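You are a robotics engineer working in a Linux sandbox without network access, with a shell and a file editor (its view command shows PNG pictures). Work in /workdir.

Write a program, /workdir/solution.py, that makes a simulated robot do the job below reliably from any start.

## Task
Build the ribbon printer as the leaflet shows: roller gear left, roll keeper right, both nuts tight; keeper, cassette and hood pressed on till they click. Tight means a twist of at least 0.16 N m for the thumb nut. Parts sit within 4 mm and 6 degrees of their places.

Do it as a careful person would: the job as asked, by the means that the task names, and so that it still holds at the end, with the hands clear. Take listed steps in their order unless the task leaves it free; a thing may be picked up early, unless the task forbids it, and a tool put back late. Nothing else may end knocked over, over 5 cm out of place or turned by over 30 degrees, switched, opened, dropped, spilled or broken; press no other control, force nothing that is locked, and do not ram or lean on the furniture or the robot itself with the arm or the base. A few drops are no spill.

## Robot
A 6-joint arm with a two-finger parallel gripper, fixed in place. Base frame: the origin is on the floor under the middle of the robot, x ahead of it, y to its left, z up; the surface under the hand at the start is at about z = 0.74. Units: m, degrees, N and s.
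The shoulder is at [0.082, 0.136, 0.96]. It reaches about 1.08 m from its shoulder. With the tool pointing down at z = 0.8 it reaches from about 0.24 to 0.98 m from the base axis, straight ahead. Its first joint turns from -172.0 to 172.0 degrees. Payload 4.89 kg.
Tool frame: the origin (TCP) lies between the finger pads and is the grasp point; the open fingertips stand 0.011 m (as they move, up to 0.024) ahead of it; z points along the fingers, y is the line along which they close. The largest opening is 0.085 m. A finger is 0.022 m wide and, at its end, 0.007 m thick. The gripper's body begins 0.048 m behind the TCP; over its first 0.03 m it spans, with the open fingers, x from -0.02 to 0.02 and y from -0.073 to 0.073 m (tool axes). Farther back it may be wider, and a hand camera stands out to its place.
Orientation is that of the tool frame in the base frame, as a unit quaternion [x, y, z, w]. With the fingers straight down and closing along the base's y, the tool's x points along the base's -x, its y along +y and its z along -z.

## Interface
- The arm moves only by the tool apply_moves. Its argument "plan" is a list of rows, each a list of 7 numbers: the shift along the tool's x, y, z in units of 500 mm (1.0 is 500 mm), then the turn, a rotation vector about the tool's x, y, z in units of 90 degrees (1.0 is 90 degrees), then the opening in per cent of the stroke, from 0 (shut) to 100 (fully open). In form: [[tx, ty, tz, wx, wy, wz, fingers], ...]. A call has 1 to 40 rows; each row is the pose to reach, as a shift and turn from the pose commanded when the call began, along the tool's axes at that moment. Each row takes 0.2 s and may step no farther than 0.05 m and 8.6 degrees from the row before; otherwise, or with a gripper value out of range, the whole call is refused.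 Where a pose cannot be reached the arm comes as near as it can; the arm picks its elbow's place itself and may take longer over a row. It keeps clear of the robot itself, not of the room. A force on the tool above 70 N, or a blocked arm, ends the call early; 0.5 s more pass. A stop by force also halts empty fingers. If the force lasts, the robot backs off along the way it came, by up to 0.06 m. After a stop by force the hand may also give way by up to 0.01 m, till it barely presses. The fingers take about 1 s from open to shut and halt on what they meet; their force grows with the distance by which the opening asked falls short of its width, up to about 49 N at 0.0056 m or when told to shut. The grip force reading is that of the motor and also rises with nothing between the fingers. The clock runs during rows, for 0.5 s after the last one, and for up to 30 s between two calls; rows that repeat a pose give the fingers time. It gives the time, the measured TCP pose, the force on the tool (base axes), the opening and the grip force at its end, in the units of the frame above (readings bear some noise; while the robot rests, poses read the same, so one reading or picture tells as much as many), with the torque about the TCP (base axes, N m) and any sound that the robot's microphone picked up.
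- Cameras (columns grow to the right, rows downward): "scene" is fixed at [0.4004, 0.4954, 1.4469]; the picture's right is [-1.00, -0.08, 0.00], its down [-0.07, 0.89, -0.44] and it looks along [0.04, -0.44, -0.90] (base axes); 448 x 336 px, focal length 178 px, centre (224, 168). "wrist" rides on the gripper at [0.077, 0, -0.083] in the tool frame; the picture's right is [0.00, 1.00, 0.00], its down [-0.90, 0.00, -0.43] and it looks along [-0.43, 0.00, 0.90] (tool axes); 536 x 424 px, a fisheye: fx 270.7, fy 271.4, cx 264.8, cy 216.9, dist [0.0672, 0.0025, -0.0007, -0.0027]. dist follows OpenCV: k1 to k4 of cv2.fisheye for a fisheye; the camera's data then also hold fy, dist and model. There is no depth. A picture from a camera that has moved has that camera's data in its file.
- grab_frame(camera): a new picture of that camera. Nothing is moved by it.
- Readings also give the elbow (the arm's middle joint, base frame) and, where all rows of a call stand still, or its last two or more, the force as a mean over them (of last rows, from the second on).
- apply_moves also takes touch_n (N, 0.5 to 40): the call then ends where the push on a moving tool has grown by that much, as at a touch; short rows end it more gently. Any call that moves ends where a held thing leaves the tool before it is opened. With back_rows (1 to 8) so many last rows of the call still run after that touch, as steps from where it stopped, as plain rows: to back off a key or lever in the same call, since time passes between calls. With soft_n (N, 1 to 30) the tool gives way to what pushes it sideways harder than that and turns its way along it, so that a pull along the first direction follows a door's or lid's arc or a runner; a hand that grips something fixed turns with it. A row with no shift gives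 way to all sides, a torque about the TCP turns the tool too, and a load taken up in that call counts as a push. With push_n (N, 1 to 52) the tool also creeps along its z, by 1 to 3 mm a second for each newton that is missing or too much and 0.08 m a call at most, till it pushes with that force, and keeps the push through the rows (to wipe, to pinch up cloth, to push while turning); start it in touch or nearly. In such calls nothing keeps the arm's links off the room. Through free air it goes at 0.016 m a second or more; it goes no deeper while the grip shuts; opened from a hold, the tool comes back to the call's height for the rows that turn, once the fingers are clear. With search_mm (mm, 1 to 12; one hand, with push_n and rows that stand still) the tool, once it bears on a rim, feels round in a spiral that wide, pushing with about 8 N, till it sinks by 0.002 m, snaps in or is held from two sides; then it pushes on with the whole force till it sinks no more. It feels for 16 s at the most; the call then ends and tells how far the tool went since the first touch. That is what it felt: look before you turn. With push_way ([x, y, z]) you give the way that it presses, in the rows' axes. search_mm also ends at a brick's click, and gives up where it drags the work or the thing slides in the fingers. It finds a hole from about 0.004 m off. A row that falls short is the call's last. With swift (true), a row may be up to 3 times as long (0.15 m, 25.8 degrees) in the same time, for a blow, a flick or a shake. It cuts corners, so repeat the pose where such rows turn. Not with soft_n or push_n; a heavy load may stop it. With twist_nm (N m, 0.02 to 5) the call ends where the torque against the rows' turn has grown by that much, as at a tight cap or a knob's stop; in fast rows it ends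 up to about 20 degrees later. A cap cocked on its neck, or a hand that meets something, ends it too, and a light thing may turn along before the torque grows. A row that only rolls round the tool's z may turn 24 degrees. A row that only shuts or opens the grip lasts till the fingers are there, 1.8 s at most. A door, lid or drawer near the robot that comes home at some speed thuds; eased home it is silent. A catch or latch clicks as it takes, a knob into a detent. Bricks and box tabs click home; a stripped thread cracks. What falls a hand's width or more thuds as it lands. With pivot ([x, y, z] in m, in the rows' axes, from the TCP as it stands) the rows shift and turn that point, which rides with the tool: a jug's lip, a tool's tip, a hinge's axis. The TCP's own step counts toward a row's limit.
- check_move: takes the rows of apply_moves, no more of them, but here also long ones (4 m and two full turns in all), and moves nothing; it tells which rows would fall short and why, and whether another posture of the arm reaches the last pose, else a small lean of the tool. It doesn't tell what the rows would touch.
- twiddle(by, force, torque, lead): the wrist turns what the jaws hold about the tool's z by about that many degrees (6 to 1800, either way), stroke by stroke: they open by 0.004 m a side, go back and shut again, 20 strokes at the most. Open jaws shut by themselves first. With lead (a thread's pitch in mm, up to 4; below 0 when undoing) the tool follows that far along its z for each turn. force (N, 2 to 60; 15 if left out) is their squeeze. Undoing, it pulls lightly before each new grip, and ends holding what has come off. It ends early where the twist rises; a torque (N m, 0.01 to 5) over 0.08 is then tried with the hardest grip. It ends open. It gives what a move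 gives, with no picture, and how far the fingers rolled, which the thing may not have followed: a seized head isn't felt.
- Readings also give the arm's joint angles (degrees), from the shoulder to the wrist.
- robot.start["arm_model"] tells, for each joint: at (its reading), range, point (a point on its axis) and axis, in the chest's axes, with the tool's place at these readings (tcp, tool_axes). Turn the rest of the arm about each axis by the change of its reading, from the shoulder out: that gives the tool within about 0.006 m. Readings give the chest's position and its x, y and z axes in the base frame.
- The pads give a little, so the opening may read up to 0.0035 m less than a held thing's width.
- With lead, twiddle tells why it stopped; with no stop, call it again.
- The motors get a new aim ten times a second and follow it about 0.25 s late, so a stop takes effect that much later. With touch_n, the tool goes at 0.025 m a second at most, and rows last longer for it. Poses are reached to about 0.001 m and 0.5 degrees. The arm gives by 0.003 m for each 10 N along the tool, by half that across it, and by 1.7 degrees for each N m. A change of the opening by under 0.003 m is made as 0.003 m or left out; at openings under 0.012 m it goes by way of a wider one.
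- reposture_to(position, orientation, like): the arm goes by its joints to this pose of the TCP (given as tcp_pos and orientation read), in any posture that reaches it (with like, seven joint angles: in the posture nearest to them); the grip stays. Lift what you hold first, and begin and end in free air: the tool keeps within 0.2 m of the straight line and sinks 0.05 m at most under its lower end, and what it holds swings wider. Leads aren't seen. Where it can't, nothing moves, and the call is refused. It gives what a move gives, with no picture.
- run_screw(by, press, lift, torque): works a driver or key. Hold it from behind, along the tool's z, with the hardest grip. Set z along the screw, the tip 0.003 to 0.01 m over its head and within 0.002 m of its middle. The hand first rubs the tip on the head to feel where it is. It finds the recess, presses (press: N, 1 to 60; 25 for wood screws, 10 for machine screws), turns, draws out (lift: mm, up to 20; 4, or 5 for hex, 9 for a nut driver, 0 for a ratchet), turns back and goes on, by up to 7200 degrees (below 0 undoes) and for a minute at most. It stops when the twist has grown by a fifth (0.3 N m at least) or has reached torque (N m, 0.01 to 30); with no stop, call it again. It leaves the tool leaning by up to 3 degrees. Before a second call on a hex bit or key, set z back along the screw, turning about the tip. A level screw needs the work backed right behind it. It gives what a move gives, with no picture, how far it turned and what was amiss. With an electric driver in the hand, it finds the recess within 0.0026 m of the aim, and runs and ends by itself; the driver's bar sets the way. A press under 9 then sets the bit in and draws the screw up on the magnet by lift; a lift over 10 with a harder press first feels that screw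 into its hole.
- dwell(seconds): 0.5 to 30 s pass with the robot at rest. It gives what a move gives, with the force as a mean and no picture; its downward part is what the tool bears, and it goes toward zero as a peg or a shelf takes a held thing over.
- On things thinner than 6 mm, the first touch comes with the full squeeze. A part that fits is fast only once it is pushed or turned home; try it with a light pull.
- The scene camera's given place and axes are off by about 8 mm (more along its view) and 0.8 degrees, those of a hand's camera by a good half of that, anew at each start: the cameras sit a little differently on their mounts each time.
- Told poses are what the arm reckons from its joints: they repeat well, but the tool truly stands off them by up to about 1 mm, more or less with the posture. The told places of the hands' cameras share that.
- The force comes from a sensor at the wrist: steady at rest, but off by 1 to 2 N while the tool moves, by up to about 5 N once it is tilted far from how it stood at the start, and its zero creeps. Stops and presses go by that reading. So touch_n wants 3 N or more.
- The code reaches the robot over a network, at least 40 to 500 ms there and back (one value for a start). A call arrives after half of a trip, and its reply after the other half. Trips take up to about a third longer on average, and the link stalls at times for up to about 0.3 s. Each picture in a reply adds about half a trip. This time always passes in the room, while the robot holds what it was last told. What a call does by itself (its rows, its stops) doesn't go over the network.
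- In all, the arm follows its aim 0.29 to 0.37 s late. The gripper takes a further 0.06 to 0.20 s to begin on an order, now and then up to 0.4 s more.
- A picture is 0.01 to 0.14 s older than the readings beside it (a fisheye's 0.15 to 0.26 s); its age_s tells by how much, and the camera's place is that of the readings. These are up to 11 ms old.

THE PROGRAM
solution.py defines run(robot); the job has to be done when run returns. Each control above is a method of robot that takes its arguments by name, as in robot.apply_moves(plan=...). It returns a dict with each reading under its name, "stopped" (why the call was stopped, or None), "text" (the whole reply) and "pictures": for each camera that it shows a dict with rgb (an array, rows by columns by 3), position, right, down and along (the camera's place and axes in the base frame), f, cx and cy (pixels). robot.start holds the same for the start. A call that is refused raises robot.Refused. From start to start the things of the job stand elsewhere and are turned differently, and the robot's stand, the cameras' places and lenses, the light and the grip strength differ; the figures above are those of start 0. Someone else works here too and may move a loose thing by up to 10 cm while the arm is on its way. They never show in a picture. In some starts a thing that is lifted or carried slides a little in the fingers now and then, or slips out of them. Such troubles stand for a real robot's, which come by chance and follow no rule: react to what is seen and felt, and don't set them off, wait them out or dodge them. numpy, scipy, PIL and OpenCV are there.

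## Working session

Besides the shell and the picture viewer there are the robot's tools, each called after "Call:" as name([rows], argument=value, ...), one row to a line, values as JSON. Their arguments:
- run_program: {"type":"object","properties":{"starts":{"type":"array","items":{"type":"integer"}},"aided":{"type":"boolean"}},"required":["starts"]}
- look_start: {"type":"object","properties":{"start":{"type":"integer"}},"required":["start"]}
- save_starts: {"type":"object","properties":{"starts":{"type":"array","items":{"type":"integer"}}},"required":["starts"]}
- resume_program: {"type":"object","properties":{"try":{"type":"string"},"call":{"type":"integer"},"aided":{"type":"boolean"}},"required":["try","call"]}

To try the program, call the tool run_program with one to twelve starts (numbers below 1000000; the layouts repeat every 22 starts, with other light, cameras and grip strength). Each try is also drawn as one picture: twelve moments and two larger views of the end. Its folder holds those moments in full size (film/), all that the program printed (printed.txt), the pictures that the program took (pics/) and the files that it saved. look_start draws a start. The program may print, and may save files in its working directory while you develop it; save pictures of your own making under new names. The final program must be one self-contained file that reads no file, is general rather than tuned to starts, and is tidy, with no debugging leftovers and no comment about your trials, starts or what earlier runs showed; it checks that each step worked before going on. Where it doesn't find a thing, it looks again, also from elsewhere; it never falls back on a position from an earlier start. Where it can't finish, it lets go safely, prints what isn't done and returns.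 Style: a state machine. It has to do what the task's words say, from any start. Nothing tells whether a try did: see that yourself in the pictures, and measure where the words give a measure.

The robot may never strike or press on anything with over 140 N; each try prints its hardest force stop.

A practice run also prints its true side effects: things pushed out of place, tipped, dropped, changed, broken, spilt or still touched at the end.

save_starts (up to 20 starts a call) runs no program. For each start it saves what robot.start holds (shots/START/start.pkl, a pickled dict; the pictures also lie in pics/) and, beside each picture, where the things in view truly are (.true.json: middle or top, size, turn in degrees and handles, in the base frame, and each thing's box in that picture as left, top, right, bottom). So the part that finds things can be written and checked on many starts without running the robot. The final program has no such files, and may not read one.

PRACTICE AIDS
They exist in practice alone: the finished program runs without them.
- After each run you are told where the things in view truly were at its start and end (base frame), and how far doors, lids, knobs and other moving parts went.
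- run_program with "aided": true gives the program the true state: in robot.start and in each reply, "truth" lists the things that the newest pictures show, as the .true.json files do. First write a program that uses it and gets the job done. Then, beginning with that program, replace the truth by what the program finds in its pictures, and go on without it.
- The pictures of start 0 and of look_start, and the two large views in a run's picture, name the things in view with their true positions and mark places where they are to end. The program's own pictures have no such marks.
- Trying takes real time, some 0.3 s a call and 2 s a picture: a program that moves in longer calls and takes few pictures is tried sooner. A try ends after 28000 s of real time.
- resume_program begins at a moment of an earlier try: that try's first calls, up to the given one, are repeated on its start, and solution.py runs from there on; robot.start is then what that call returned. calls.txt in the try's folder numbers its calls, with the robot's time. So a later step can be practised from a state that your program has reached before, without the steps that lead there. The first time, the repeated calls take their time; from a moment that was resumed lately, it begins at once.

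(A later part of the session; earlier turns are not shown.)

```bash
cd /workdir && cat dev/e_view.py dev/f_find.py
```

```text
# ---------------------------------------------------------------- pictures

# Logarithms of brightness, red/green and blue/green, each against the table's wood: middle and spread.
PAINTS = {
    "wood": ((-0.15, 0.01, -0.01), (0.6, 0.06, 0.08)),
    "shell": ((0.0, -0.185, 0.27), (0.45, 0.07, 0.08)),
    "steel": ((0.15, -0.21, 0.32), (0.55, 0.07, 0.08)),
    "mirror": ((-0.72, -0.03, 0.04), (0.25, 0.08, 0.1)),
    "dark": ((-1.1, -0.23, 0.33), (0.42, 0.1, 0.11)),
    "glass": ((-0.07, -0.16, 0.24), (0.3, 0.07, 0.08)),
    "tinted": ((-0.02, -0.255, 0.335), (0.3, 0.06, 0.07)),
    "white": ((0.4, -0.18, 0.24), (0.38, 0.07, 0.08)),
    "paper": ((0.15, -0.18, 0.25), (0.75, 0.07, 0.09)),
    "red": ((-0.57, 0.5, 0.15), (0.6, 0.2, 0.12)),
    "blue": ((-0.55, -0.5, 0.76), (0.7, 0.25, 0.18)),
    "teal": ((-0.45, -1.1, 0.31), (0.7, 0.45, 0.11)),
    "green": ((-0.4, -0.6, 0.03), (0.6, 0.24, 0.14)),
    "brass": ((-0.25, 0.08, -0.8), (0.8, 0.13, 0.36)),
    "hub": ((-0.5, -0.28, 0.42), (0.4, 0.13, 0.17)),
    "hole": ((-1.8, -0.1, -0.1), (0.85, 1.1, 0.9)),
}
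# Upright steel mirrors the table, and glass takes on the colour of the printer under it.
GUISES = {"steel": ("mirror", 0.7), "glass": ("tinted", 1.0)}
PICTURE_SIZE = (424, 536)
CAMERA_SEAT = pose(turn(vec(0, 1, 0), -25.47) @ turn(UP, 90), (0.077, 0, -0.083))


class Lens:
    """The hand camera: its fisheye, and its true seat on the tool against the told one."""

    def __init__(self, picture):
        self.focal = vec(picture["f"], picture["fy"])
        self.centre = vec(picture["cx"], picture["cy"])
        self.bend = np.r_[np.array(picture["dist"])[::-1], 1.0]
        self.fix = np.eye(4)
        self.doubt = 8 * MM
        self.masks = {}

    @staticmethod
    def told(picture):
        axes = np.column_stack([picture["right"], picture["down"], picture["along"]])
        return pose(Rotation.from_matrix(axes).as_matrix(), picture["position"])

    @property
    def seat(self):
        return CAMERA_SEAT @ self.fix

    def correct(self, fix):
        self.fix, self.doubt, self.masks = fix, 1.5 * MM, {}

    def project(self, points):
        radius = np.hypot(points[..., 0], points[..., 1]) + 1e-12
        angle = np.minimum(np.arctan2(radius, points[..., 2]), 1.3)
        bent = angle * np.polyval(self.bend, angle ** 2)
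        return self.centre + self.focal * points[..., :2] * (bent / radius)[..., None]

    def rays(self, pixels):
        flat = (pixels - self.centre) / self.focal
        radius = np.linalg.norm(flat, axis=-1, keepdims=True) + 1e-12
        angle = radius
        for _ in range(6):
            angle = radius / np.polyval(self.bend, angle ** 2)
        return np.concatenate([np.sin(angle) * flat / radius, np.cos(angle)], axis=-1)

    def clear_pixels(self, opening):
        """The pixels that show neither the hand nor the rim of the picture."""
        key = 2 * round(opening / MM / 2)
        if key not in self.masks:
            rows, columns = np.mgrid[2:PICTURE_SIZE[0]:4, 2:PICTURE_SIZE[1]:4]
            rays = self.rays(np.column_stack([columns.ravel(), rows.ravel()]))
            hand = Solid(*[p for p in hand_shape(key).pieces if p[0] != "camera"])
            clear = (hand.cast(self.seat[:3, 3], rays @ self.seat[:3, :3].T)[1] < 0) & (rays[:, 2] > 0.46)
            clear = cv2.resize(clear.reshape(rows.shape).astype(np.uint8), PICTURE_SIZE[::-1],
                               interpolation=cv2.INTER_NEAREST)
            size = 1 + 2 * round(self.doubt / 0.12 * self.focal[0])
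            self.masks[key] = cv2.erode(clear, np.ones((size, size), np.uint8), borderValue=0) > 0
        return self.masks[key]


def tones_of(rgb):
    """A picture in the terms of the paints, and which of its pixels could be wood in any light."""
    logs = np.log(cv2.GaussianBlur(np.asarray(rgb, np.float32), (0, 0), 0.6) + 4)
    tones = np.dstack([logs.mean(axis=2), logs[..., 0] - logs[..., 1], logs[..., 2] - logs[..., 1]])
    return tones, (np.abs(tones[..., 1] - 0.25) < 0.22) & (np.abs(tones[..., 2] + 0.35) < 0.25) & (tones[..., 0] > 3.4)


class View:
    """One picture of the hand camera."""

    def __init__(self, lens, picture, opening):
        self.lens, self.opening = lens, opening
        self.told = lens.told(picture)
        self.tool = self.told @ inverse(CAMERA_SEAT)
        self.rgb = cv2.GaussianBlur(np.asarray(picture["rgb"], np.float32), (0, 0), 0.6)
        tones, woody = tones_of(self.rgb)
        self.tones = tones - (np.median(tones[woody], axis=0) if woody.sum() > 2000 else np.float32([4.7, 0.18, -0.3]))
        self.maps = {}

    @property
    def camera(self):
        return self.told @ self.lens.fix

    @property
    def eye(self):
        return self.camera[:3, 3]

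    def project(self, points):
        return self.lens.project(apply(inverse(self.camera), points))

    def shows(self, pixels):
        index = np.clip(np.rint(pixels), 0, np.array(PICTURE_SIZE[::-1]) - 1).astype(int)
        return self.lens.clear_pixels(self.opening)[index[..., 1], index[..., 0]]

    def likeness(self, paint):
        """From 0 to 1 for each pixel: how much it looks like this paint."""
        if paint not in self.maps:
            middle, spread = np.float32(PAINTS[paint])
            self.maps[paint] = 1 / (1 + (((self.tones - middle) / spread) ** 2).sum(axis=2) ** 2 / 4)
            if paint in GUISES:
                guise, weight = GUISES[paint]
                self.maps[paint] = np.maximum(self.maps[paint], weight * self.likeness(guise))
        return self.maps[paint]

    def sample(self, paint, pixels):
        return pick(self.likeness(paint), pixels)


def pick(image, pixels, order=cv2.INTER_LINEAR):
    """The image's values at a table of pixel places."""
    return cv2.remap(image, np.ascontiguousarray(pixels, np.float32), None, order, borderMode=cv2.BORDER_REPLICATE)


def unhidden(view, points, blockers):
    """Which points no other thing hides; the blockers are pairs of shape and pose."""
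    free = np.ones(len(points), bool)
    for shape, T in blockers:
        into = inverse(T)
        eye = apply(into, view.eye)
        sight = apply(into, points) - eye
        depth = np.linalg.norm(sight, axis=1)
        near = np.linalg.norm(np.cross(sight, shape.centre - eye), axis=1) < (shape.radius + 2 * MM) * depth
        if near.any():
            free[near] &= (1 - shape.cast(eye, sight[near])[0]) * depth[near] < 1.5 * MM
    return free


def resemblance(view, shape, T, shifts=np.zeros((1, 3)), blockers=(), on_wood=True, count=28):
    """How well the picture shows the part's paints at this pose, and how much of it is in view, for each shift."""
    points, paints = shape.probes(apply(inverse(T), view.eye), count)
    points = apply(T, points)
    free = unhidden(view, points, blockers)
    pixels = view.project(points[free] + shifts[:, None, :])
    shown = view.shows(pixels)
    names, counts = np.unique(paints[paints != "none"], return_counts=True)
    total, weights = np.zeros(len(shifts)), np.zeros(len(shifts))
    for paint, weight in [*zip(names, counts ** 0.35 / (counts ** 0.35).sum()), ("none", 0.6)]:
        group = paints[free] == paint
        if not group.any() or not len(names):
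            continue
        like = view.sample(names[counts.argmax()] if paint == "none" else paint, pixels[:, group])
        if paint == "none" and names[counts.argmax()] != "wood":
            like = (1 - like + view.sample("wood", pixels[:, group])) / 2 if on_wood else 1 - like
        total += weight * (like * shown[:, group] + 0.5 * ~shown[:, group]).mean(axis=1)
        weights += weight
    return total / np.maximum(weights, 1e-9), shown.sum(axis=1) / len(points)


class EdgeMatch:
    """A part's edges at a guessed pose, each paired with the likeliest edge in the picture."""

    def __init__(self, view, shape, T, reach, blockers=()):
        self.view = view
        eye = apply(inverse(T), view.eye)
        step = np.clip(4 * np.linalg.norm(eye - shape.centre) / view.lens.focal[0], 1 * MM, shape.radius / 8)
        points, tangents, left, right = shape.edges(eye, max(step, shape.radius / 45))
        world, tangents = apply(T, points), tangents @ T[:3, :3].T
        across = np.cross(world - view.eye, tangents)
        across *= 0.01 * MM / (np.linalg.norm(across, axis=1, keepdims=True) + 1e-12)
        pixels = view.project(world)
        along = view.project(world + tangents * 0.01 * MM) - pixels
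        along /= np.linalg.norm(along, axis=1, keepdims=True) + 1e-12
        normals = along[:, ::-1] * (-1, 1)
        normals *= np.sign((normals * (view.project(world + across) - pixels)).sum(axis=1))[:, None]
        keep = view.shows(pixels) & unhidden(view, world + across * 100, blockers) \
            & unhidden(view, world - across * 100, blockers)
        self.share = keep.sum() / max(len(keep), 1)
        self.points, self.normals, self.targets = points[keep], normals[keep], pixels[keep]
        self.telling = (left != right)[keep]
        self.weights = np.zeros(len(self.points))
        if keep.any():
            self._snap(along[keep], left[keep], right[keep], reach)

    def _snap(self, along, left, right, reach):
        offsets = np.arange(-reach - 3, reach + 3.01, 0.5)
        line = self.targets[:, None] + self.normals[:, None] * offsets[:, None]
        colours = sum(pick(self.view.rgb, line + k * along[:, None], cv2.INTER_CUBIC) for k in (-1, 0, 1)) / 3
        change = colours[:, 2:] - colours[:, :-2]
        grey = change.mean(axis=2, keepdims=True)
        strength = np.sqrt(grey[..., 0] ** 2 + 2 * ((change - grey) ** 2).sum(axis=2))[:, 3:-3]
        agree = np.ones(strength.shape)
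        for paint in set(left) | set(right):
            if paint == "none":
                continue
            like = self.view.sample(paint, line)
            for side, other, here, there in ((left, right, like[:, 8:], like[:, :-8]),
                                             (right, left, like[:, :-8], like[:, 8:])):
                mine = side == paint
                agree[mine] *= 0.15 + 0.85 * here[mine]
                lone = mine & (other == "none") & (paint != "wood")
                agree[lone] *= 1 - 0.5 * there[lone]
        offsets = offsets[4:-4]
        peak = (strength[:, 1:-1] > strength[:, :-2]) & (strength[:, 1:-1] >= strength[:, 2:])
        merit = (strength ** 0.8 * agree * np.exp(-0.5 * (offsets / (0.7 * reach)) ** 2))[:, 1:-1] * peak
        i, j = np.arange(len(merit)), merit.argmax(axis=1) + 1
        before, best, after = strength[i, j - 1], strength[i, j], strength[i, j + 1]
        finer = np.clip(0.5 * (before - after) / (before - 2 * best + after - 1e-9), -0.5, 0.5)
        self.targets = self.targets + self.normals * (offsets[j] + 0.5 * finer)[:, None]
        self.weights = np.clip((best - 2) / 8, 0, 1) * np.clip(3 * agree[i, j], 0, 1) * peak.any(axis=1)

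    def misses(self, T, camera=None):
        """Pixels between each edge and its partner, with the part at this pose."""
        into = inverse(self.view.camera if camera is None else camera)
        return ((self.view.lens.project(apply(into @ T, self.points)) - self.targets) * self.normals).sum(axis=1)

    def support(self, T):
        """The share of the part's clear edges that the picture bears out."""
        if not self.telling.any():
            return 0.0
        return float((self.weights * (np.abs(self.misses(T)) < 1.2))[self.telling].mean())


def descend(misses, weights, x, scale, rounds=4):
    """Robust least squares for x, which is counted in units of its expected spread."""
    for _ in range(rounds):
        r = misses(x)
        J = np.column_stack([(misses(x + 1e-3 * e) - r) / 1e-3 for e in np.eye(len(x))])
        w = weights / (1 + (r / scale) ** 2)
        w = w / (1 + w.sum() / 60) / 0.6 ** 2
        x = x - np.linalg.solve(J.T @ (J * w[:, None]) + np.eye(len(x)), J.T @ (w * r) + x)
    return x


def nudged(T, change, axes, pivot):
    """The pose shifted by change[:3] (m) and turned by change[3:] (degrees), in these axes and about the pivot."""
    R = rotation(axes @ np.radians(change[3:]))
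    return pose(R, pivot - R @ pivot + axes @ change[:3]) @ T


def refine(views, shape, T, spread, axes=np.eye(3), pivot=None, reaches=(6, 4, 2.5, 2), blockers=()):
    """The pose that fits the part's edges in these pictures, and the share of edges that bear it out.

    The spread tells how far off the guess may be: millimetres along the axes, then degrees about them."""
    spread = np.array(spread, float) * (MM, MM, MM, 1, 1, 1)
    free = np.eye(6)[:, spread > 0] * spread[:, None]
    pivot = apply(T, shape.centre) if pivot is None else pivot

    def at(x):
        return nudged(T, free @ x, axes, pivot)

    x, matches = np.zeros(free.shape[1]), []
    for reach in reaches:
        matches = [EdgeMatch(view, shape, at(x), reach, blockers) for view in views]
        weights = np.concatenate([m.weights for m in matches])
        if weights.sum() < 4:
            return at(x), 0.0
        x = descend(lambda y: np.concatenate([m.misses(at(y)) for m in matches]), weights, x, reach / 4)
    counts = [m.telling.sum() + 1e-9 for m in matches]
    return at(x), float(np.average([m.support(at(x)) for m in matches], weights=counts))


def as_seen(view, shape, T):
    """A standing part's pose as this one picture shows it, while the camera's own place is still in doubt."""
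    shifts = plan_grid(np.zeros(3), 0.048, 0.004).reshape(-1, 3)
    guesses = T, shifted(T, shifts[resemblance(view, shape, T, shifts)[0].argmax()])
    fits = [refine([view], shape, guess, (10, 10, 8, 1, 1, 3), reaches=(14, 9, 6, 4, 2.5)) for guess in guesses]
    return max(fits, key=lambda fit: fit[1])[0]


def calibrate(lens, views, shape, T):
    """Finds the camera's true seat from pictures of one standing part, and gives that part's pose."""
    fix, pivot = lens.fix, T[:3, 3]

    def at(x):
        slack = 0.25 * MM * x[9:].reshape(-1, 3)
        part = nudged(T, vec(8 * MM * x[6], 8 * MM * x[7], 0, 0, 0, 3 * x[8]), np.eye(3), pivot)
        return fix @ pose(rotation(np.radians(0.6 * x[3:6])), 6 * MM * x[:3]), part, slack

    def misses(x):
        seat, part, slack = at(x)
        return np.concatenate([m.misses(shifted(part, s), m.view.told @ seat) for m, s in zip(matches, slack)])

    x = np.zeros(9 + 3 * len(views))
    matches = [EdgeMatch(view, shape, as_seen(view, shape, T), 2) for view in views]
    weights = np.concatenate([m.weights for m in matches])
    for scale in (30, 3, 1, 0.5):
        x = descend(lambda y: 4 * misses(y), weights, x, 4 * scale, rounds=3)
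    lens.correct(at(x)[0])
    return at(x)[1]


# ---------------------------------------------------------------- finding things

def stance(name, tilt=0.0, lift=0.0, about=(1, 0, 0)):
    """The thing's pose over a point of the table, tipped about a level axis and resting on its lowest point."""
    R = turn(about, tilt)
    shape = SHAPES[name]
    foot = (shape.skin(4 * MM) @ R.T)[:, 2].min() if tilt else 0.0
    return pose(R, UP * (lift * MM - foot) - (R @ shape.centre) * (1, 1, 0))


class Looks:
    """What to look for: the ways a thing may stand, the turns worth trying and the paints that give it away.

    Cues are paints with the size (mm) of their patches; the ring is a paint round a dark hole, with its radius."""

    def __init__(self, stances, turns, cues, height, roam, ring=None):
        self.stances, self.turns, self.cues, self.ring = stances, turns, cues, ring
        self.height, self.roam = height * MM, roam * MM


LOOKS = {
    "body": Looks([stance("body")], range(0, 360, 12), {"shell": 45, "dark": 45}, 20, 45),
    "roller": Looks([stance("roller", 90, 9), stance("roller", 90)], range(0, 360, 10), {"red": 18}, 19, 9),
    "head": Looks([stance("head")], range(0, 360, 10), {"green": 16, "steel": 22}, 11, 14),
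    "nut": Looks([stance("nut")], [0], {"brass": 7}, 12, 5),
    "cassette": Looks([stance("cassette")], range(0, 180, 10), {"blue": 18}, 20, 12),
    "block": Looks([stance("block")], (0, 30, 60), {"hole": 3}, 28, 3, ("wood", 15)),
    "spindle": Looks([stance("spindle", tilt) for tilt in (0, 48, 62, 76, 90, 107)], range(0, 360, 12),
                     {"dark": 16, "wood": 40}, 35, 30),
    "roll": Looks([stance("roll")], [0], {"hole": 9}, 49, 10, ("white", 20)),
    "keeper": Looks([stance("keeper")], [0], {"teal": 16}, 4, 8),
    "reel": Looks([stance("reel", 90)], range(0, 360, 12), {"white": 18, "teal": 30}, 29, 24),
    "hood": Looks([stance("hood")], range(0, 180, 10), {"dark": 11, "glass": 28}, 44, 12),
}


def table_bearing(picture, foot):
    """In which direction the scene camera shows the table, as seen from this point at the table's height."""
    camera, angles = Lens.told(picture), np.arange(-140, 141, 4)
    points = apply(inverse(camera), foot + np.array([np.outer(np.arange(0.45, 1, 0.04), heading(a)) for a in angles]))
    pixels = points[..., :2] / np.maximum(points[..., 2:], 1 * MM) * picture["f"] + (picture["cx"], picture["cy"])
    wood = cv2.remap(np.uint8(tones_of(picture["rgb"])[1]), np.float32(pixels), None, cv2.INTER_NEAREST)
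    aim = apply(camera, UP * (foot[2] - camera[2, 3]) / camera[2, 2])
    return float(np.median([bearing(aim - foot)] * 20 + [*np.repeat(angles, wood.sum(axis=1, dtype=int))]))


def likely_spots(view, looks, table, near, within, most):
    """Places on the table where the picture shows the thing's telling paints."""
    cell = max(2, min(looks.cues.values()) / 4) * MM
    grid = plan_grid(vec(near[0], near[1], table + looks.height), max(within, 12 * cell), cell)
    pixels = view.project(grid)
    shown = view.shows(pixels) & (np.linalg.norm(grid - view.eye, axis=2) < 2.2 * (view.eye[2] - table))
    merit = np.ones(shown.shape)
    for paint, blur in looks.cues.items():
        merit *= ndimage.gaussian_filter(view.sample(paint, pixels) * shown, blur * MM / cell)
    if looks.ring:
        paint, radius = looks.ring
        maps = np.dstack([view.sample(paint, pixels), pick(view.tones, pixels)[..., 0]])
        ring = np.array([np.roll(maps, np.rint(heading(a)[:2] * radius * MM / cell).astype(int), (0, 1))
                         for a in range(0, 360, 30)])
        dip = cv2.blur(np.clip(np.sort(ring[..., 1], axis=0)[1] - maps[..., 1], 0, 1), (3, 3))
        merit *= dip * ring[..., 0].mean(axis=0) ** 3
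    size = 1 + int(2 * max(8, min(looks.cues.values())) * MM / cell)
    peaks = (merit == ndimage.maximum_filter(merit, size)) & (merit > max(0.005, 0.1 * merit.max()))
    best = np.argsort(-merit[peaks])[:most]
    return grid[peaks][best] * (1, 1, 0) + UP * table


def best_stance(view, name, spot, blockers):
    """The pose round this spot at which the picture looks most like the thing."""
    looks, shape = LOOKS[name], SHAPES[name]

    def tried(base, place, yaw, roam):
        shifts = plan_grid(np.zeros(3), roam, roam / 3).reshape(-1, 3)
        score, share = resemblance(view, shape, flat_pose(place, yaw) @ base, shifts, blockers)
        i = (score * np.minimum(1, 0.6 + share)).argmax()
        return score[i], base, place + shifts[i], yaw

    found = []
    for base in looks.stances:
        upright_rod = shape.round.all() and abs(base[2, 2]) > 0.99
        found += [tried(base, spot, yaw, looks.roam) for yaw in ([0] if upright_rod else looks.turns)]
    finer = []
    for _, base, place, yaw in sorted(found, key=lambda f: -f[0])[:4]:
        best = max((tried(base, place, yaw + d, looks.roam / 3) for d in (-4, 0, 4)), key=lambda f: f[0])
        finer.append(tried(*best[1:], looks.roam / 9))
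    score, base, place, yaw = max(finer, key=lambda f: f[0])
    return score, flat_pose(place, yaw) @ base


def sightings(view, name, table, near, within, blockers, hints=()):
    """Poses near this point at which the picture may show the thing, each with a score from 0 to 1."""
    shape, found = SHAPES[name], []
    spread = (6, 6, 3, 6, 6, 6) if name == "spindle" else (6, 6, 0, 0, 0, 6)
    for spot in [*hints, *likely_spots(view, LOOKS[name], table, near, within, 6)]:
        score, T = best_stance(view, name, spot, blockers)
        if score < 0.45:
            continue
        # Wood on wood shows its turn by its edges alone.
        guesses = [flat_pose(T[:3, 3], yaw) for yaw in range(0, 90, 7)] if name == "block" else [T]
        T, support = max((refine([view], shape, T, spread, blockers=blockers) for T in guesses), key=lambda f: f[1])
        score, share = resemblance(view, shape, T, blockers=blockers)
        if share[0] > 0.4:
            found.append((score[0] * support * min(1, 0.3 + share[0]), T))
    return found


def orientations(name, count=110):
    """Orientations spread evenly over all the ways in which the thing may lie."""
    spins = [0] if is_round(name) else range(0, 180 if name in HALF_TURN_ALIKE else 360, 20)
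    tilts = np.degrees(np.arccos(np.linspace(1, 0 if name in ("roll", "hood") else -1, count)))
    return [turn(UP, 137.5 * k) @ turn(vec(1, 0, 0), tilt) @ turn(UP, spin)
            for k, tilt in enumerate(tilts) for spin in spins]


def any_poses(views, name, middle, blockers, most=16):
    """Poses of any kind round this point at which the pictures look most like the thing."""
    shape = SHAPES[name]
    cube = np.array(list(itertools.product((-1, 0, 1), repeat=3)))
    nudges = [np.eye(3)] + [turn(axis, angle) for axis in np.eye(3) for angle in (-8, 8)]

    def tried(R, place, roam):
        T = pose(R, place - R @ shape.centre)
        likes = [resemblance(view, shape, T, cube * roam, blockers, on_wood=False, count=18) for view in views]
        scores = np.mean([score * np.minimum(1, 0.6 + share) for score, share in likes], axis=0)
        return scores.max(), R, place + cube[scores.argmax()] * roam

    chosen = []
    for _, R, place in sorted((tried(R, middle, shape.radius / 6) for R in orientations(name)), key=lambda f: -f[0]):
        axes = [2] if is_round(name) else [0, 2]
        if all(max(angle_between(R[:, i], T[:3, i]) for i in axes) > 25 for T in chosen):
            for roam in shape.radius / vec(8, 12, 24):
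                _, R, place = max((tried(nudge @ R, place, roam) for nudge in nudges), key=lambda f: f[0])
            chosen.append(pose(R, place - R @ shape.centre))
            if len(chosen) == most:
                break
    return chosen


def find_leaflet(views, near, blockers):
    """The leaflet's pose, from the line near this point of the table where printed paper meets wood; or None."""
    cell, best = 0.005, (0.02, None)
    grid = plan_grid(near, 0.7, cell)
    maps, count = np.zeros(grid.shape, np.float32), np.zeros(grid.shape[:2] + (1,), np.float32)
    for view in views:
        pixels = view.project(grid)
        shown = view.shows(pixels)
        shown[shown] = unhidden(view, grid[shown], blockers)
        brightness = view.tones[..., 0]
        ink = np.float32(cv2.blur(brightness, (9, 9)) - brightness > 0.06)
        layers = [view.sample("white", pixels), view.sample("wood", pixels), pick(ink, pixels)]
        maps += np.dstack(layers) * shown[..., None]
        count += shown[..., None]
    maps /= np.maximum(count, 1)
    for yaw in range(0, 360, 3):
        turned = (grid - near) @ turn(UP, yaw).T
        paper, wood, ink = np.moveaxis(pick(maps, turned[..., 1::-1] / cell + (len(grid) - 1) / 2), 2, 0)
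        merit = np.roll(cv2.blur(paper, (11, 85)), -6, axis=1) * np.roll(cv2.blur(wood, (3, 85)), 2, axis=1)
        merit *= np.minimum(1, 10 * np.roll(cv2.blur(ink, (31, 61)), -20, axis=1))
        merit *= (turned @ heading(yaw + 90) > 0) / (1 + (np.linalg.norm(turned, axis=2) / 0.35) ** 4)
        if merit.max() > best[0]:
            foot = turned.reshape(-1, 3)[merit.argmax()] + near
            best = merit.max(), flat_pose(foot, yaw) @ pose(turn(vec(1, 0, 0), 54))
    if best[1] is None:
        return None
    axes = turn(UP, bearing(best[1][:3, 0]))
    guesses = [shifted(best[1], axes[:, 0] * along) for along in np.arange(-0.105, 0.11, 0.015)]
    fits = [refine(views, SHAPES["leaflet"], T, (10, 8, 0, 0, 0, 2), axes, T[:3, 3], (8, 5, 3), blockers)
            for T in guesses]
    return max(fits, key=lambda fit: fit[1])[0]
```

```bash
cd /workdir && cat dev/g_arm.py dev/h_scene.py
```

```text
# ---------------------------------------------------------------- moving

FULL_OPENING = 0.085


class Trouble(Exception):
    """A step did not go as planned; it counts for as many mishaps as it weighs."""

    def __init__(self, message, weight=1):
        super().__init__(message)
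        self.weight = weight


class Arm:
    """The robot's controls, in the frame in which the hand camera's places are told."""

    def __init__(self, robot):
        self.robot = robot
        self.model = Kinematics(robot.start)
        self.lens = Lens(robot.start["pictures"]["wrist"])
        self.offset = np.zeros(3)
        self.heard = []
        self._read(robot.start)
        self.asked = min(self.opening, FULL_OPENING)

    def _read(self, reply):
        self.tool = pose(Rotation.from_quat(reply["orientation"]).as_matrix(), reply["tcp_pos"] + self.offset)
        self.joints = np.array(reply["joint angles"])[self.model.used]
        self.opening = reply["gripper_width"]
        self.stopped = reply.get("stopped")
        if reply.get("heard"):
            self.heard.append(str(reply["heard"]))

    def call(self, control, **arguments):
        try:
            reply = getattr(self.robot, control)(**arguments)
        except self.robot.Refused as refusal:
            raise Trouble(f"{control} was refused: {refusal}") from refusal
        self._read(reply)
        return reply

    def follow(self, poses, **options):
        """Runs through these tool poses; tells whether it came to the end of them."""
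        grip = float(np.clip(100 * self.asked / FULL_OPENING, 0, 100))
        for first in range(0, len(poses), 40):
            steps = [inverse(self.tool) @ T for T in poses[first:first + 40]]
            rows = [np.r_[D[:3, 3] / 0.5, np.degrees(rotvec_of(D[:3, :3])) / 90, grip].tolist() for D in steps]
            self.call("apply_moves", plan=rows, **options)
            if self.stopped:
                return False
        return True

    def line(self, goal, step=0.02, hold=0, **options):
        return self.follow(straight(self.tool, goal, step) + [goal] * hold, **options)

    def shift(self, offset, step=0.02, hold=0, **options):
        return self.line(shifted(self.tool, offset), step, hold, **options)

    def grip(self, opening):
        self.asked = float(np.clip(opening, 0, FULL_OPENING))
        self.follow([self.tool])

    def dwell(self):
        self.follow([self.tool] * 3)

    @property
    def downward(self):
        return (self.tool[:3, :3].T @ -UP).tolist()

    @property
    def clicked(self):
        return any("snap" in sound or "click" in sound for sound in self.heard)

    def push_home(self, force):
        """Presses straight down with this force for a moment, and eases off."""
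        self.follow([self.tool] * 10, push_n=force, push_way=self.downward)
        self.follow([self.tool] * 5, push_n=2, push_way=self.downward)

    def screw(self, degrees, **options):
        """Turns a nut between the fingers along its thread; gives how far they rolled."""
        return self.call("twiddle", by=degrees, lead=math.copysign(1, degrees), **options).get("fingers rolled", 0)

    def look(self):
        view = View(self.lens, self.robot.grab_frame(camera="wrist")["pictures"]["wrist"], self.opening)
        self.offset = self.offset + view.tool[:3, 3] - self.tool[:3, 3]
        self.tool = view.tool
        return view


def straight(start, goal, step, angle=6.0):
    """Poses along the straight way from one pose to another, without the first."""
    way, twist = goal[:3, 3] - start[:3, 3], rotvec_of(start[:3, :3].T @ goal[:3, :3])
    n = max(1, math.ceil(np.linalg.norm(way) / step), math.ceil(math.degrees(np.linalg.norm(twist)) / angle))
    return [pose(start[:3, :3] @ rotation(twist * k / n), start[:3, 3] + way * k / n) for k in range(1, n + 1)]


def swing(model, start, goal, step, angle=7.0):
    """Poses along the way on which all joints turn evenly, without the first; None if an end is out of reach."""
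    a, b = model.joints(start), model.joints(goal)
    if a is None or b is None:
        return None
    errors = [T[:3, 3] - model.links(q)[0][:3, 3] for T, q in ((start, a), (goal, b))]

    def at(share):
        return shifted(model.links(a + (b - a) * share)[0], errors[0] + (errors[1] - errors[0]) * share)

    coarse = [at(share) for share in np.linspace(0, 1, 9)]
    rows = max(max(np.linalg.norm((B - A)[:3, 3]) / step, apart(A, B)[1] / angle) for A, B in zip(coarse, coarse[1:]))
    n = max(1, math.ceil(8 * rows))
    return [at(k / n) for k in range(1, n)] + [goal]


def apart(A, B):
    """The distance and the angle between two poses."""
    return np.linalg.norm((B - A)[:3, 3]), math.degrees(np.linalg.norm(rotvec_of(A[:3, :3].T @ B[:3, :3])))


def backed(tool, distance):
    return shifted(tool, -distance * tool[:3, 2])


def lean_of(tool):
    return angle_between(tool[:3, 2], -UP)


# ---------------------------------------------------------------- the table and what stands on it

def squared(T):
    """The same round part, turned about its axis so that its y axis is level."""
    level = np.cross(UP, T[:3, 2])
    return pose(tool_axes(T[:3, 2], level), T[:3, 3]) if np.linalg.norm(level) > 0.2 else T


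def nearest_alike(name, goal, T):
    """Of the poses that put the part at the goal, the one that is nearest to its pose T."""
    if is_round(name):
        axis = np.cross(T[:3, 2], goal[:3, 2])
        return pose(turn(axis, angle_between(T[:3, 2], goal[:3, 2])) @ T[:3, :3], goal[:3, 3])
    turns = (0, 180) if kind_of(name) in HALF_TURN_ALIKE else (0,)
    return min((goal @ pose(turn(UP, t)) for t in turns), key=lambda G: apart(G, T)[1])


@functools.lru_cache(maxsize=None)
def hand_points(opening_mm):
    """Points on the hand, and how much room each of them wants."""
    pieces = hand_shape(opening_mm).pieces
    tip = fingertip(opening_mm * MM)
    fingers = Solid(*[p for p in pieces if p[2][2] > tip / MM - 50]).skin(6 * MM)
    points = np.vstack([fingers, Solid(*[p for p in pieces if p[2][2] <= tip / MM - 50]).skin(13 * MM)])
    return points, np.interp(tip - points[:, 2], (0.03, 0.05, 0.09), (0, 2 * MM, 6 * MM))


@functools.lru_cache(maxsize=None)
def skin_of(kind):
    return SHAPES[kind].skin(8 * MM)


class Scene:
    """Where things are, and how much room they leave."""

    CELL, SPAN, CLUTTER_HEIGHT, BACKDROP = 0.005, 1.25, 0.032, 0.06

    def __init__(self, model, table):
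        self.model, self.table = model, table
        self.poses, self.bases = {}, {}
        self.grid = plan_grid(model.base * (1, 1, 0), self.SPAN, self.CELL)
        self.bare = np.zeros(self.grid.shape[:2], bool)
        self.seen, self.clear = self.bare.copy(), self.bare.copy()
        self.to_clutter = np.ones(self.grid.shape[:2])

    def middle(self, name):
        return apply(self.poses[name], shape_of(name).centre)

    def put(self, name, T):
        """Notes a thing's pose; what is fitted to it moves along."""
        for rider in [rider for rider, base in self.bases.items() if base == name]:
            self.put(rider, T @ inverse(self.poses[name]) @ self.poses[rider])
        self.poses[name] = T

    def move(self, name, T):
        """Notes a thing's pose; what it is fitted to slides along, unless the thing has come off."""
        if name in self.bases:
            change = nearest_alike(name, T, self.poses[name]) @ inverse(self.poses[name])
            before, after = self.middle(name), apply(change, self.middle(name))
            if change[2, 2] > 0.99 and abs(after[2] - before[2]) < 0.008:
                slide = flat_pose((*after[:2], before[2]), bearing(change[:3, 0])) @ pose(p=-before)
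                self.move(self.bases[name], slide @ self.poses[self.bases[name]])
                return
            del self.bases[name]
        self.put(name, T)

    def remove(self, name):
        self.poses.pop(name, None)
        self.bases.pop(name, None)

    def blockers(self, *skip):
        return [(shape_of(name), T) for name, T in self.poses.items() if name not in skip + ("leaflet",)]

    def chart(self, views):
        """Notes where these pictures show bare table, where something unknown lies, and where nothing unknown does."""
        for view in views:
            ground = self.grid + UP * self.table
            pixels = view.project(ground)
            shown = view.shows(pixels) & (np.linalg.norm(ground - view.eye, axis=2) < 2.3 * (view.eye[2] - self.table))
            shown[shown] = unhidden(view, ground[shown], self.blockers())
            self.bare |= shown & (view.sample("wood", pixels) > 0.3)
            self.seen |= shown
        unknown = ndimage.binary_opening(self.seen & ~self.bare, np.ones((3, 3)))
        self.to_clutter = ndimage.distance_transform_edt(~unknown) * self.CELL
        on_table = ndimage.binary_fill_holes(ndimage.binary_closing(self.bare, np.ones((3, 3)), iterations=8))
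        self.clear = on_table & (self.to_clutter > self.CELL)

    def cells(self, points):
        index = np.rint((points[:, :2] - self.grid[0, 0, :2]) / self.CELL).astype(int)
        return tuple(np.clip(index, 0, len(self.grid) - 1).T)

    def novelty(self, view, name):
        """For every fourth pixel: how much more it looks like the named thing than like what is known to be there."""
        pixels = np.dstack(np.mgrid[2:PICTURE_SIZE[0]:4, 2:PICTURE_SIZE[1]:4][::-1])
        rays = view.lens.rays(pixels.reshape(-1, 2)) @ view.camera[:3, :3].T
        nearest = (view.eye[2] - self.table) / np.maximum(-rays[:, 2], 0.01)
        ground = self.cells(view.eye + rays * nearest[:, None])
        expected = np.where(self.clear[ground], "wood", "clutter")
        for shape, T in self.blockers(name):
            into = inverse(T)
            length, piece, _ = shape.cast(apply(into, view.eye), rays @ into[:3, :3].T)
            expected[length < nearest] = shape.paints[piece[length < nearest]]
            nearest = np.minimum(nearest, length)
        expected = expected.reshape(pixels.shape[:2])
        known = np.float32(expected == "clutter")
        for paint in set(expected.ravel()) & set(PAINTS):
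            known = np.maximum(known, ndimage.maximum_filter(expected == paint, 3) * view.sample(paint, pixels))
        own = np.max([view.sample(paint, pixels) for paint in set(shape_of(name).paints) - {"none", "hole"}], axis=0)
        return np.float32(np.clip(own - known, 0, 1) * view.shows(pixels))

    def blobs(self, views, name, near, within, most=3):
        """Points in space, round this one, at which the pictures agree on something new in the thing's paints."""
        cell = max(3 * MM, within / 60)
        layers = self.table + np.arange(0.005, 0.1, cell)
        grid = plan_grid(vec(near[0], near[1], 0), within, cell).reshape(-1, 1, 3) + np.outer(layers, UP)
        total, count = np.zeros(grid.shape[:2]), np.zeros(grid.shape[:2])
        for view in views:
            size = view.lens.focal[0] / 4 * shape_of(name).radius / (view.eye[2] - self.table)
            pixels = view.project(grid)
            shown = view.shows(pixels)
            new = cv2.GaussianBlur(self.novelty(view, name), (0, 0), size / 3)
            total += shown * np.log(0.01 + pick(new, pixels / 4 - 0.5))
            count += shown
        merit = np.exp((total + 0.3 * math.log(0.01)) / (count + 0.3))
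        found = []
        while len(found) < most and merit.max() > 0.03:
            found.append(grid.reshape(-1, 3)[merit.argmax()])
            merit[np.linalg.norm((grid - found[-1]) * (1, 1, 0.4), axis=2) < shape_of(name).radius + 0.015] = 0
        return found

    def gaps(self, points, skip=(), cap=0.1):
        """The distance of each point from the nearest known thing, up to the cap."""
        gaps = np.full(len(points), cap)
        for name, T in self.poses.items():
            if name in skip:
                continue
            shape, local = shape_of(name), apply(inverse(T), points)
            if name == "leaflet":
                beside = np.minimum(np.abs(local[:, 0]) - shape.high[0] - 5 * MM, local[:, 2] + self.BACKDROP)
                gaps = np.minimum(gaps, np.max([local[:, 2], local[:, 1] - shape.high[1], beside], axis=0) - 3 * MM)
                continue
            near = (np.abs(local - shape.centre) < shape.high - shape.centre + cap).all(axis=1)
            if near.any():
                gaps[near] = np.minimum(gaps[near], shape.distance(local[near]))
        return gaps

    def room(self, tool, opening, skip=(), load=None):
        """The room to spare round the arm, the hand and its load at this tool pose (below 0: too little)."""
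        joints = self.model.joints(tool)
        if joints is None:
            return -1.0
        points, wanted = hand_points(2 * round(opening / MM / 2))
        points = apply(tool, points)
        height = points[:, 2] - self.table
        over_clutter = np.maximum(self.to_clutter[self.cells(points)], height - self.CLUTTER_HEIGHT)
        ground = np.where(wanted > 0, np.minimum(height, over_clutter), 1.0)
        spare = [(np.minimum(self.gaps(points, skip, 0.03), ground) - wanted).min(), 4 * height.min()]
        elbow, first, second = self.model.links(joints)[1][2:5]
        third = backed(tool, self.model.hand)[:3, 3]
        arm = np.array([first, second, third, (first + second) / 2, (second + third) / 2, third + 0.05 * tool[:3, 2],
                        *[first + (elbow - first) * k / 6 for k in range(1, 4)]])
        bulk = np.r_[[0.07] * 3, [0.052] * 6]
        spare.append((np.minimum(self.gaps(arm, skip), arm[:, 2] - self.table - 0.01) - bulk).min())
        if load is not None:
            points = apply(tool, load)
            spare += [self.gaps(points, skip, 0.03).min(), points[:, 2].min() - self.table]
        return min(spare)

    def open_spots(self, size, near, skip=()):
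        """Bare places within easy reach with this much room all round, the nearest first."""
        roomy = (ndimage.distance_transform_edt(self.clear) * self.CELL > size)[::4, ::4]
        spots = self.grid[::4, ::4][roomy] + UP * self.table
        radius = np.linalg.norm((spots - self.model.base)[:, :2], axis=1)
        spots = spots[(radius > 0.42) & (radius < 0.82)]
        spots = spots[self.gaps(spots + UP * 0.01, skip, 0.2) > size]
        chosen = []
        for spot in spots[np.argsort(np.linalg.norm((spots - near)[:, :2], axis=1))]:
            if all(np.linalg.norm(spot - other) > 0.07 for other in chosen):
                chosen.append(spot)
        return chosen

    def route(self, start, goal, opening, load=None, skip=()):
        """Tool poses that lead up, across and down to the goal; a load is carried as low as there is room for."""
        ends = min(self.room(T, opening, skip, load) for T in (start, goal))
        step, lowest = (0.04, 0.14 * (apart(start, goal)[0] > 0.06)) if load is None else (0.03, 0)
        for height in np.arange(lowest, 0.4, 0.02) + self.table:
            ups = [self._raised(T, height) for T in (start, goal)]
            across = None if ups[0] is None or ups[1] is None else swing(self.model, *ups, step)
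            if across is None:
                continue
            wanted = 0.016 if apart(*ups)[0] > 0.03 else min(0.012, ends - 1 * MM)
            rise = straight(start, ups[0], step / 2) if apart(start, ups[0])[0] > 1 * MM else []
            sink = straight(ups[1], goal, step / 2) if apart(goal, ups[1])[0] > 1 * MM else []
            between = [T for A, B in zip([ups[0]] + across, across) for T in straight(A, B, 0.02)]
            if all(self.room(T, opening, skip, load) > wanted for T in between) \
                    and all(self.room(T, opening, skip, load) > min(ends, 0.004) - 1 * MM for T in rise + sink):
                return rise + across + sink
        return None

    def _raised(self, tool, height):
        """The pose lifted to this height, and drawn in if that would be out of reach."""
        lift = max(0.0, height - tool[2, 3])
        inward = unit((self.model.base - tool[:3, 3]) * (1, 1, 0))
        for share in (0, 0.15, 0.4, 0.8):
            raised = shifted(tool, lift * (UP + share * inward))
            if lift == 0 or self.model.margin(raised) > 0:
                return raised
        return None
```

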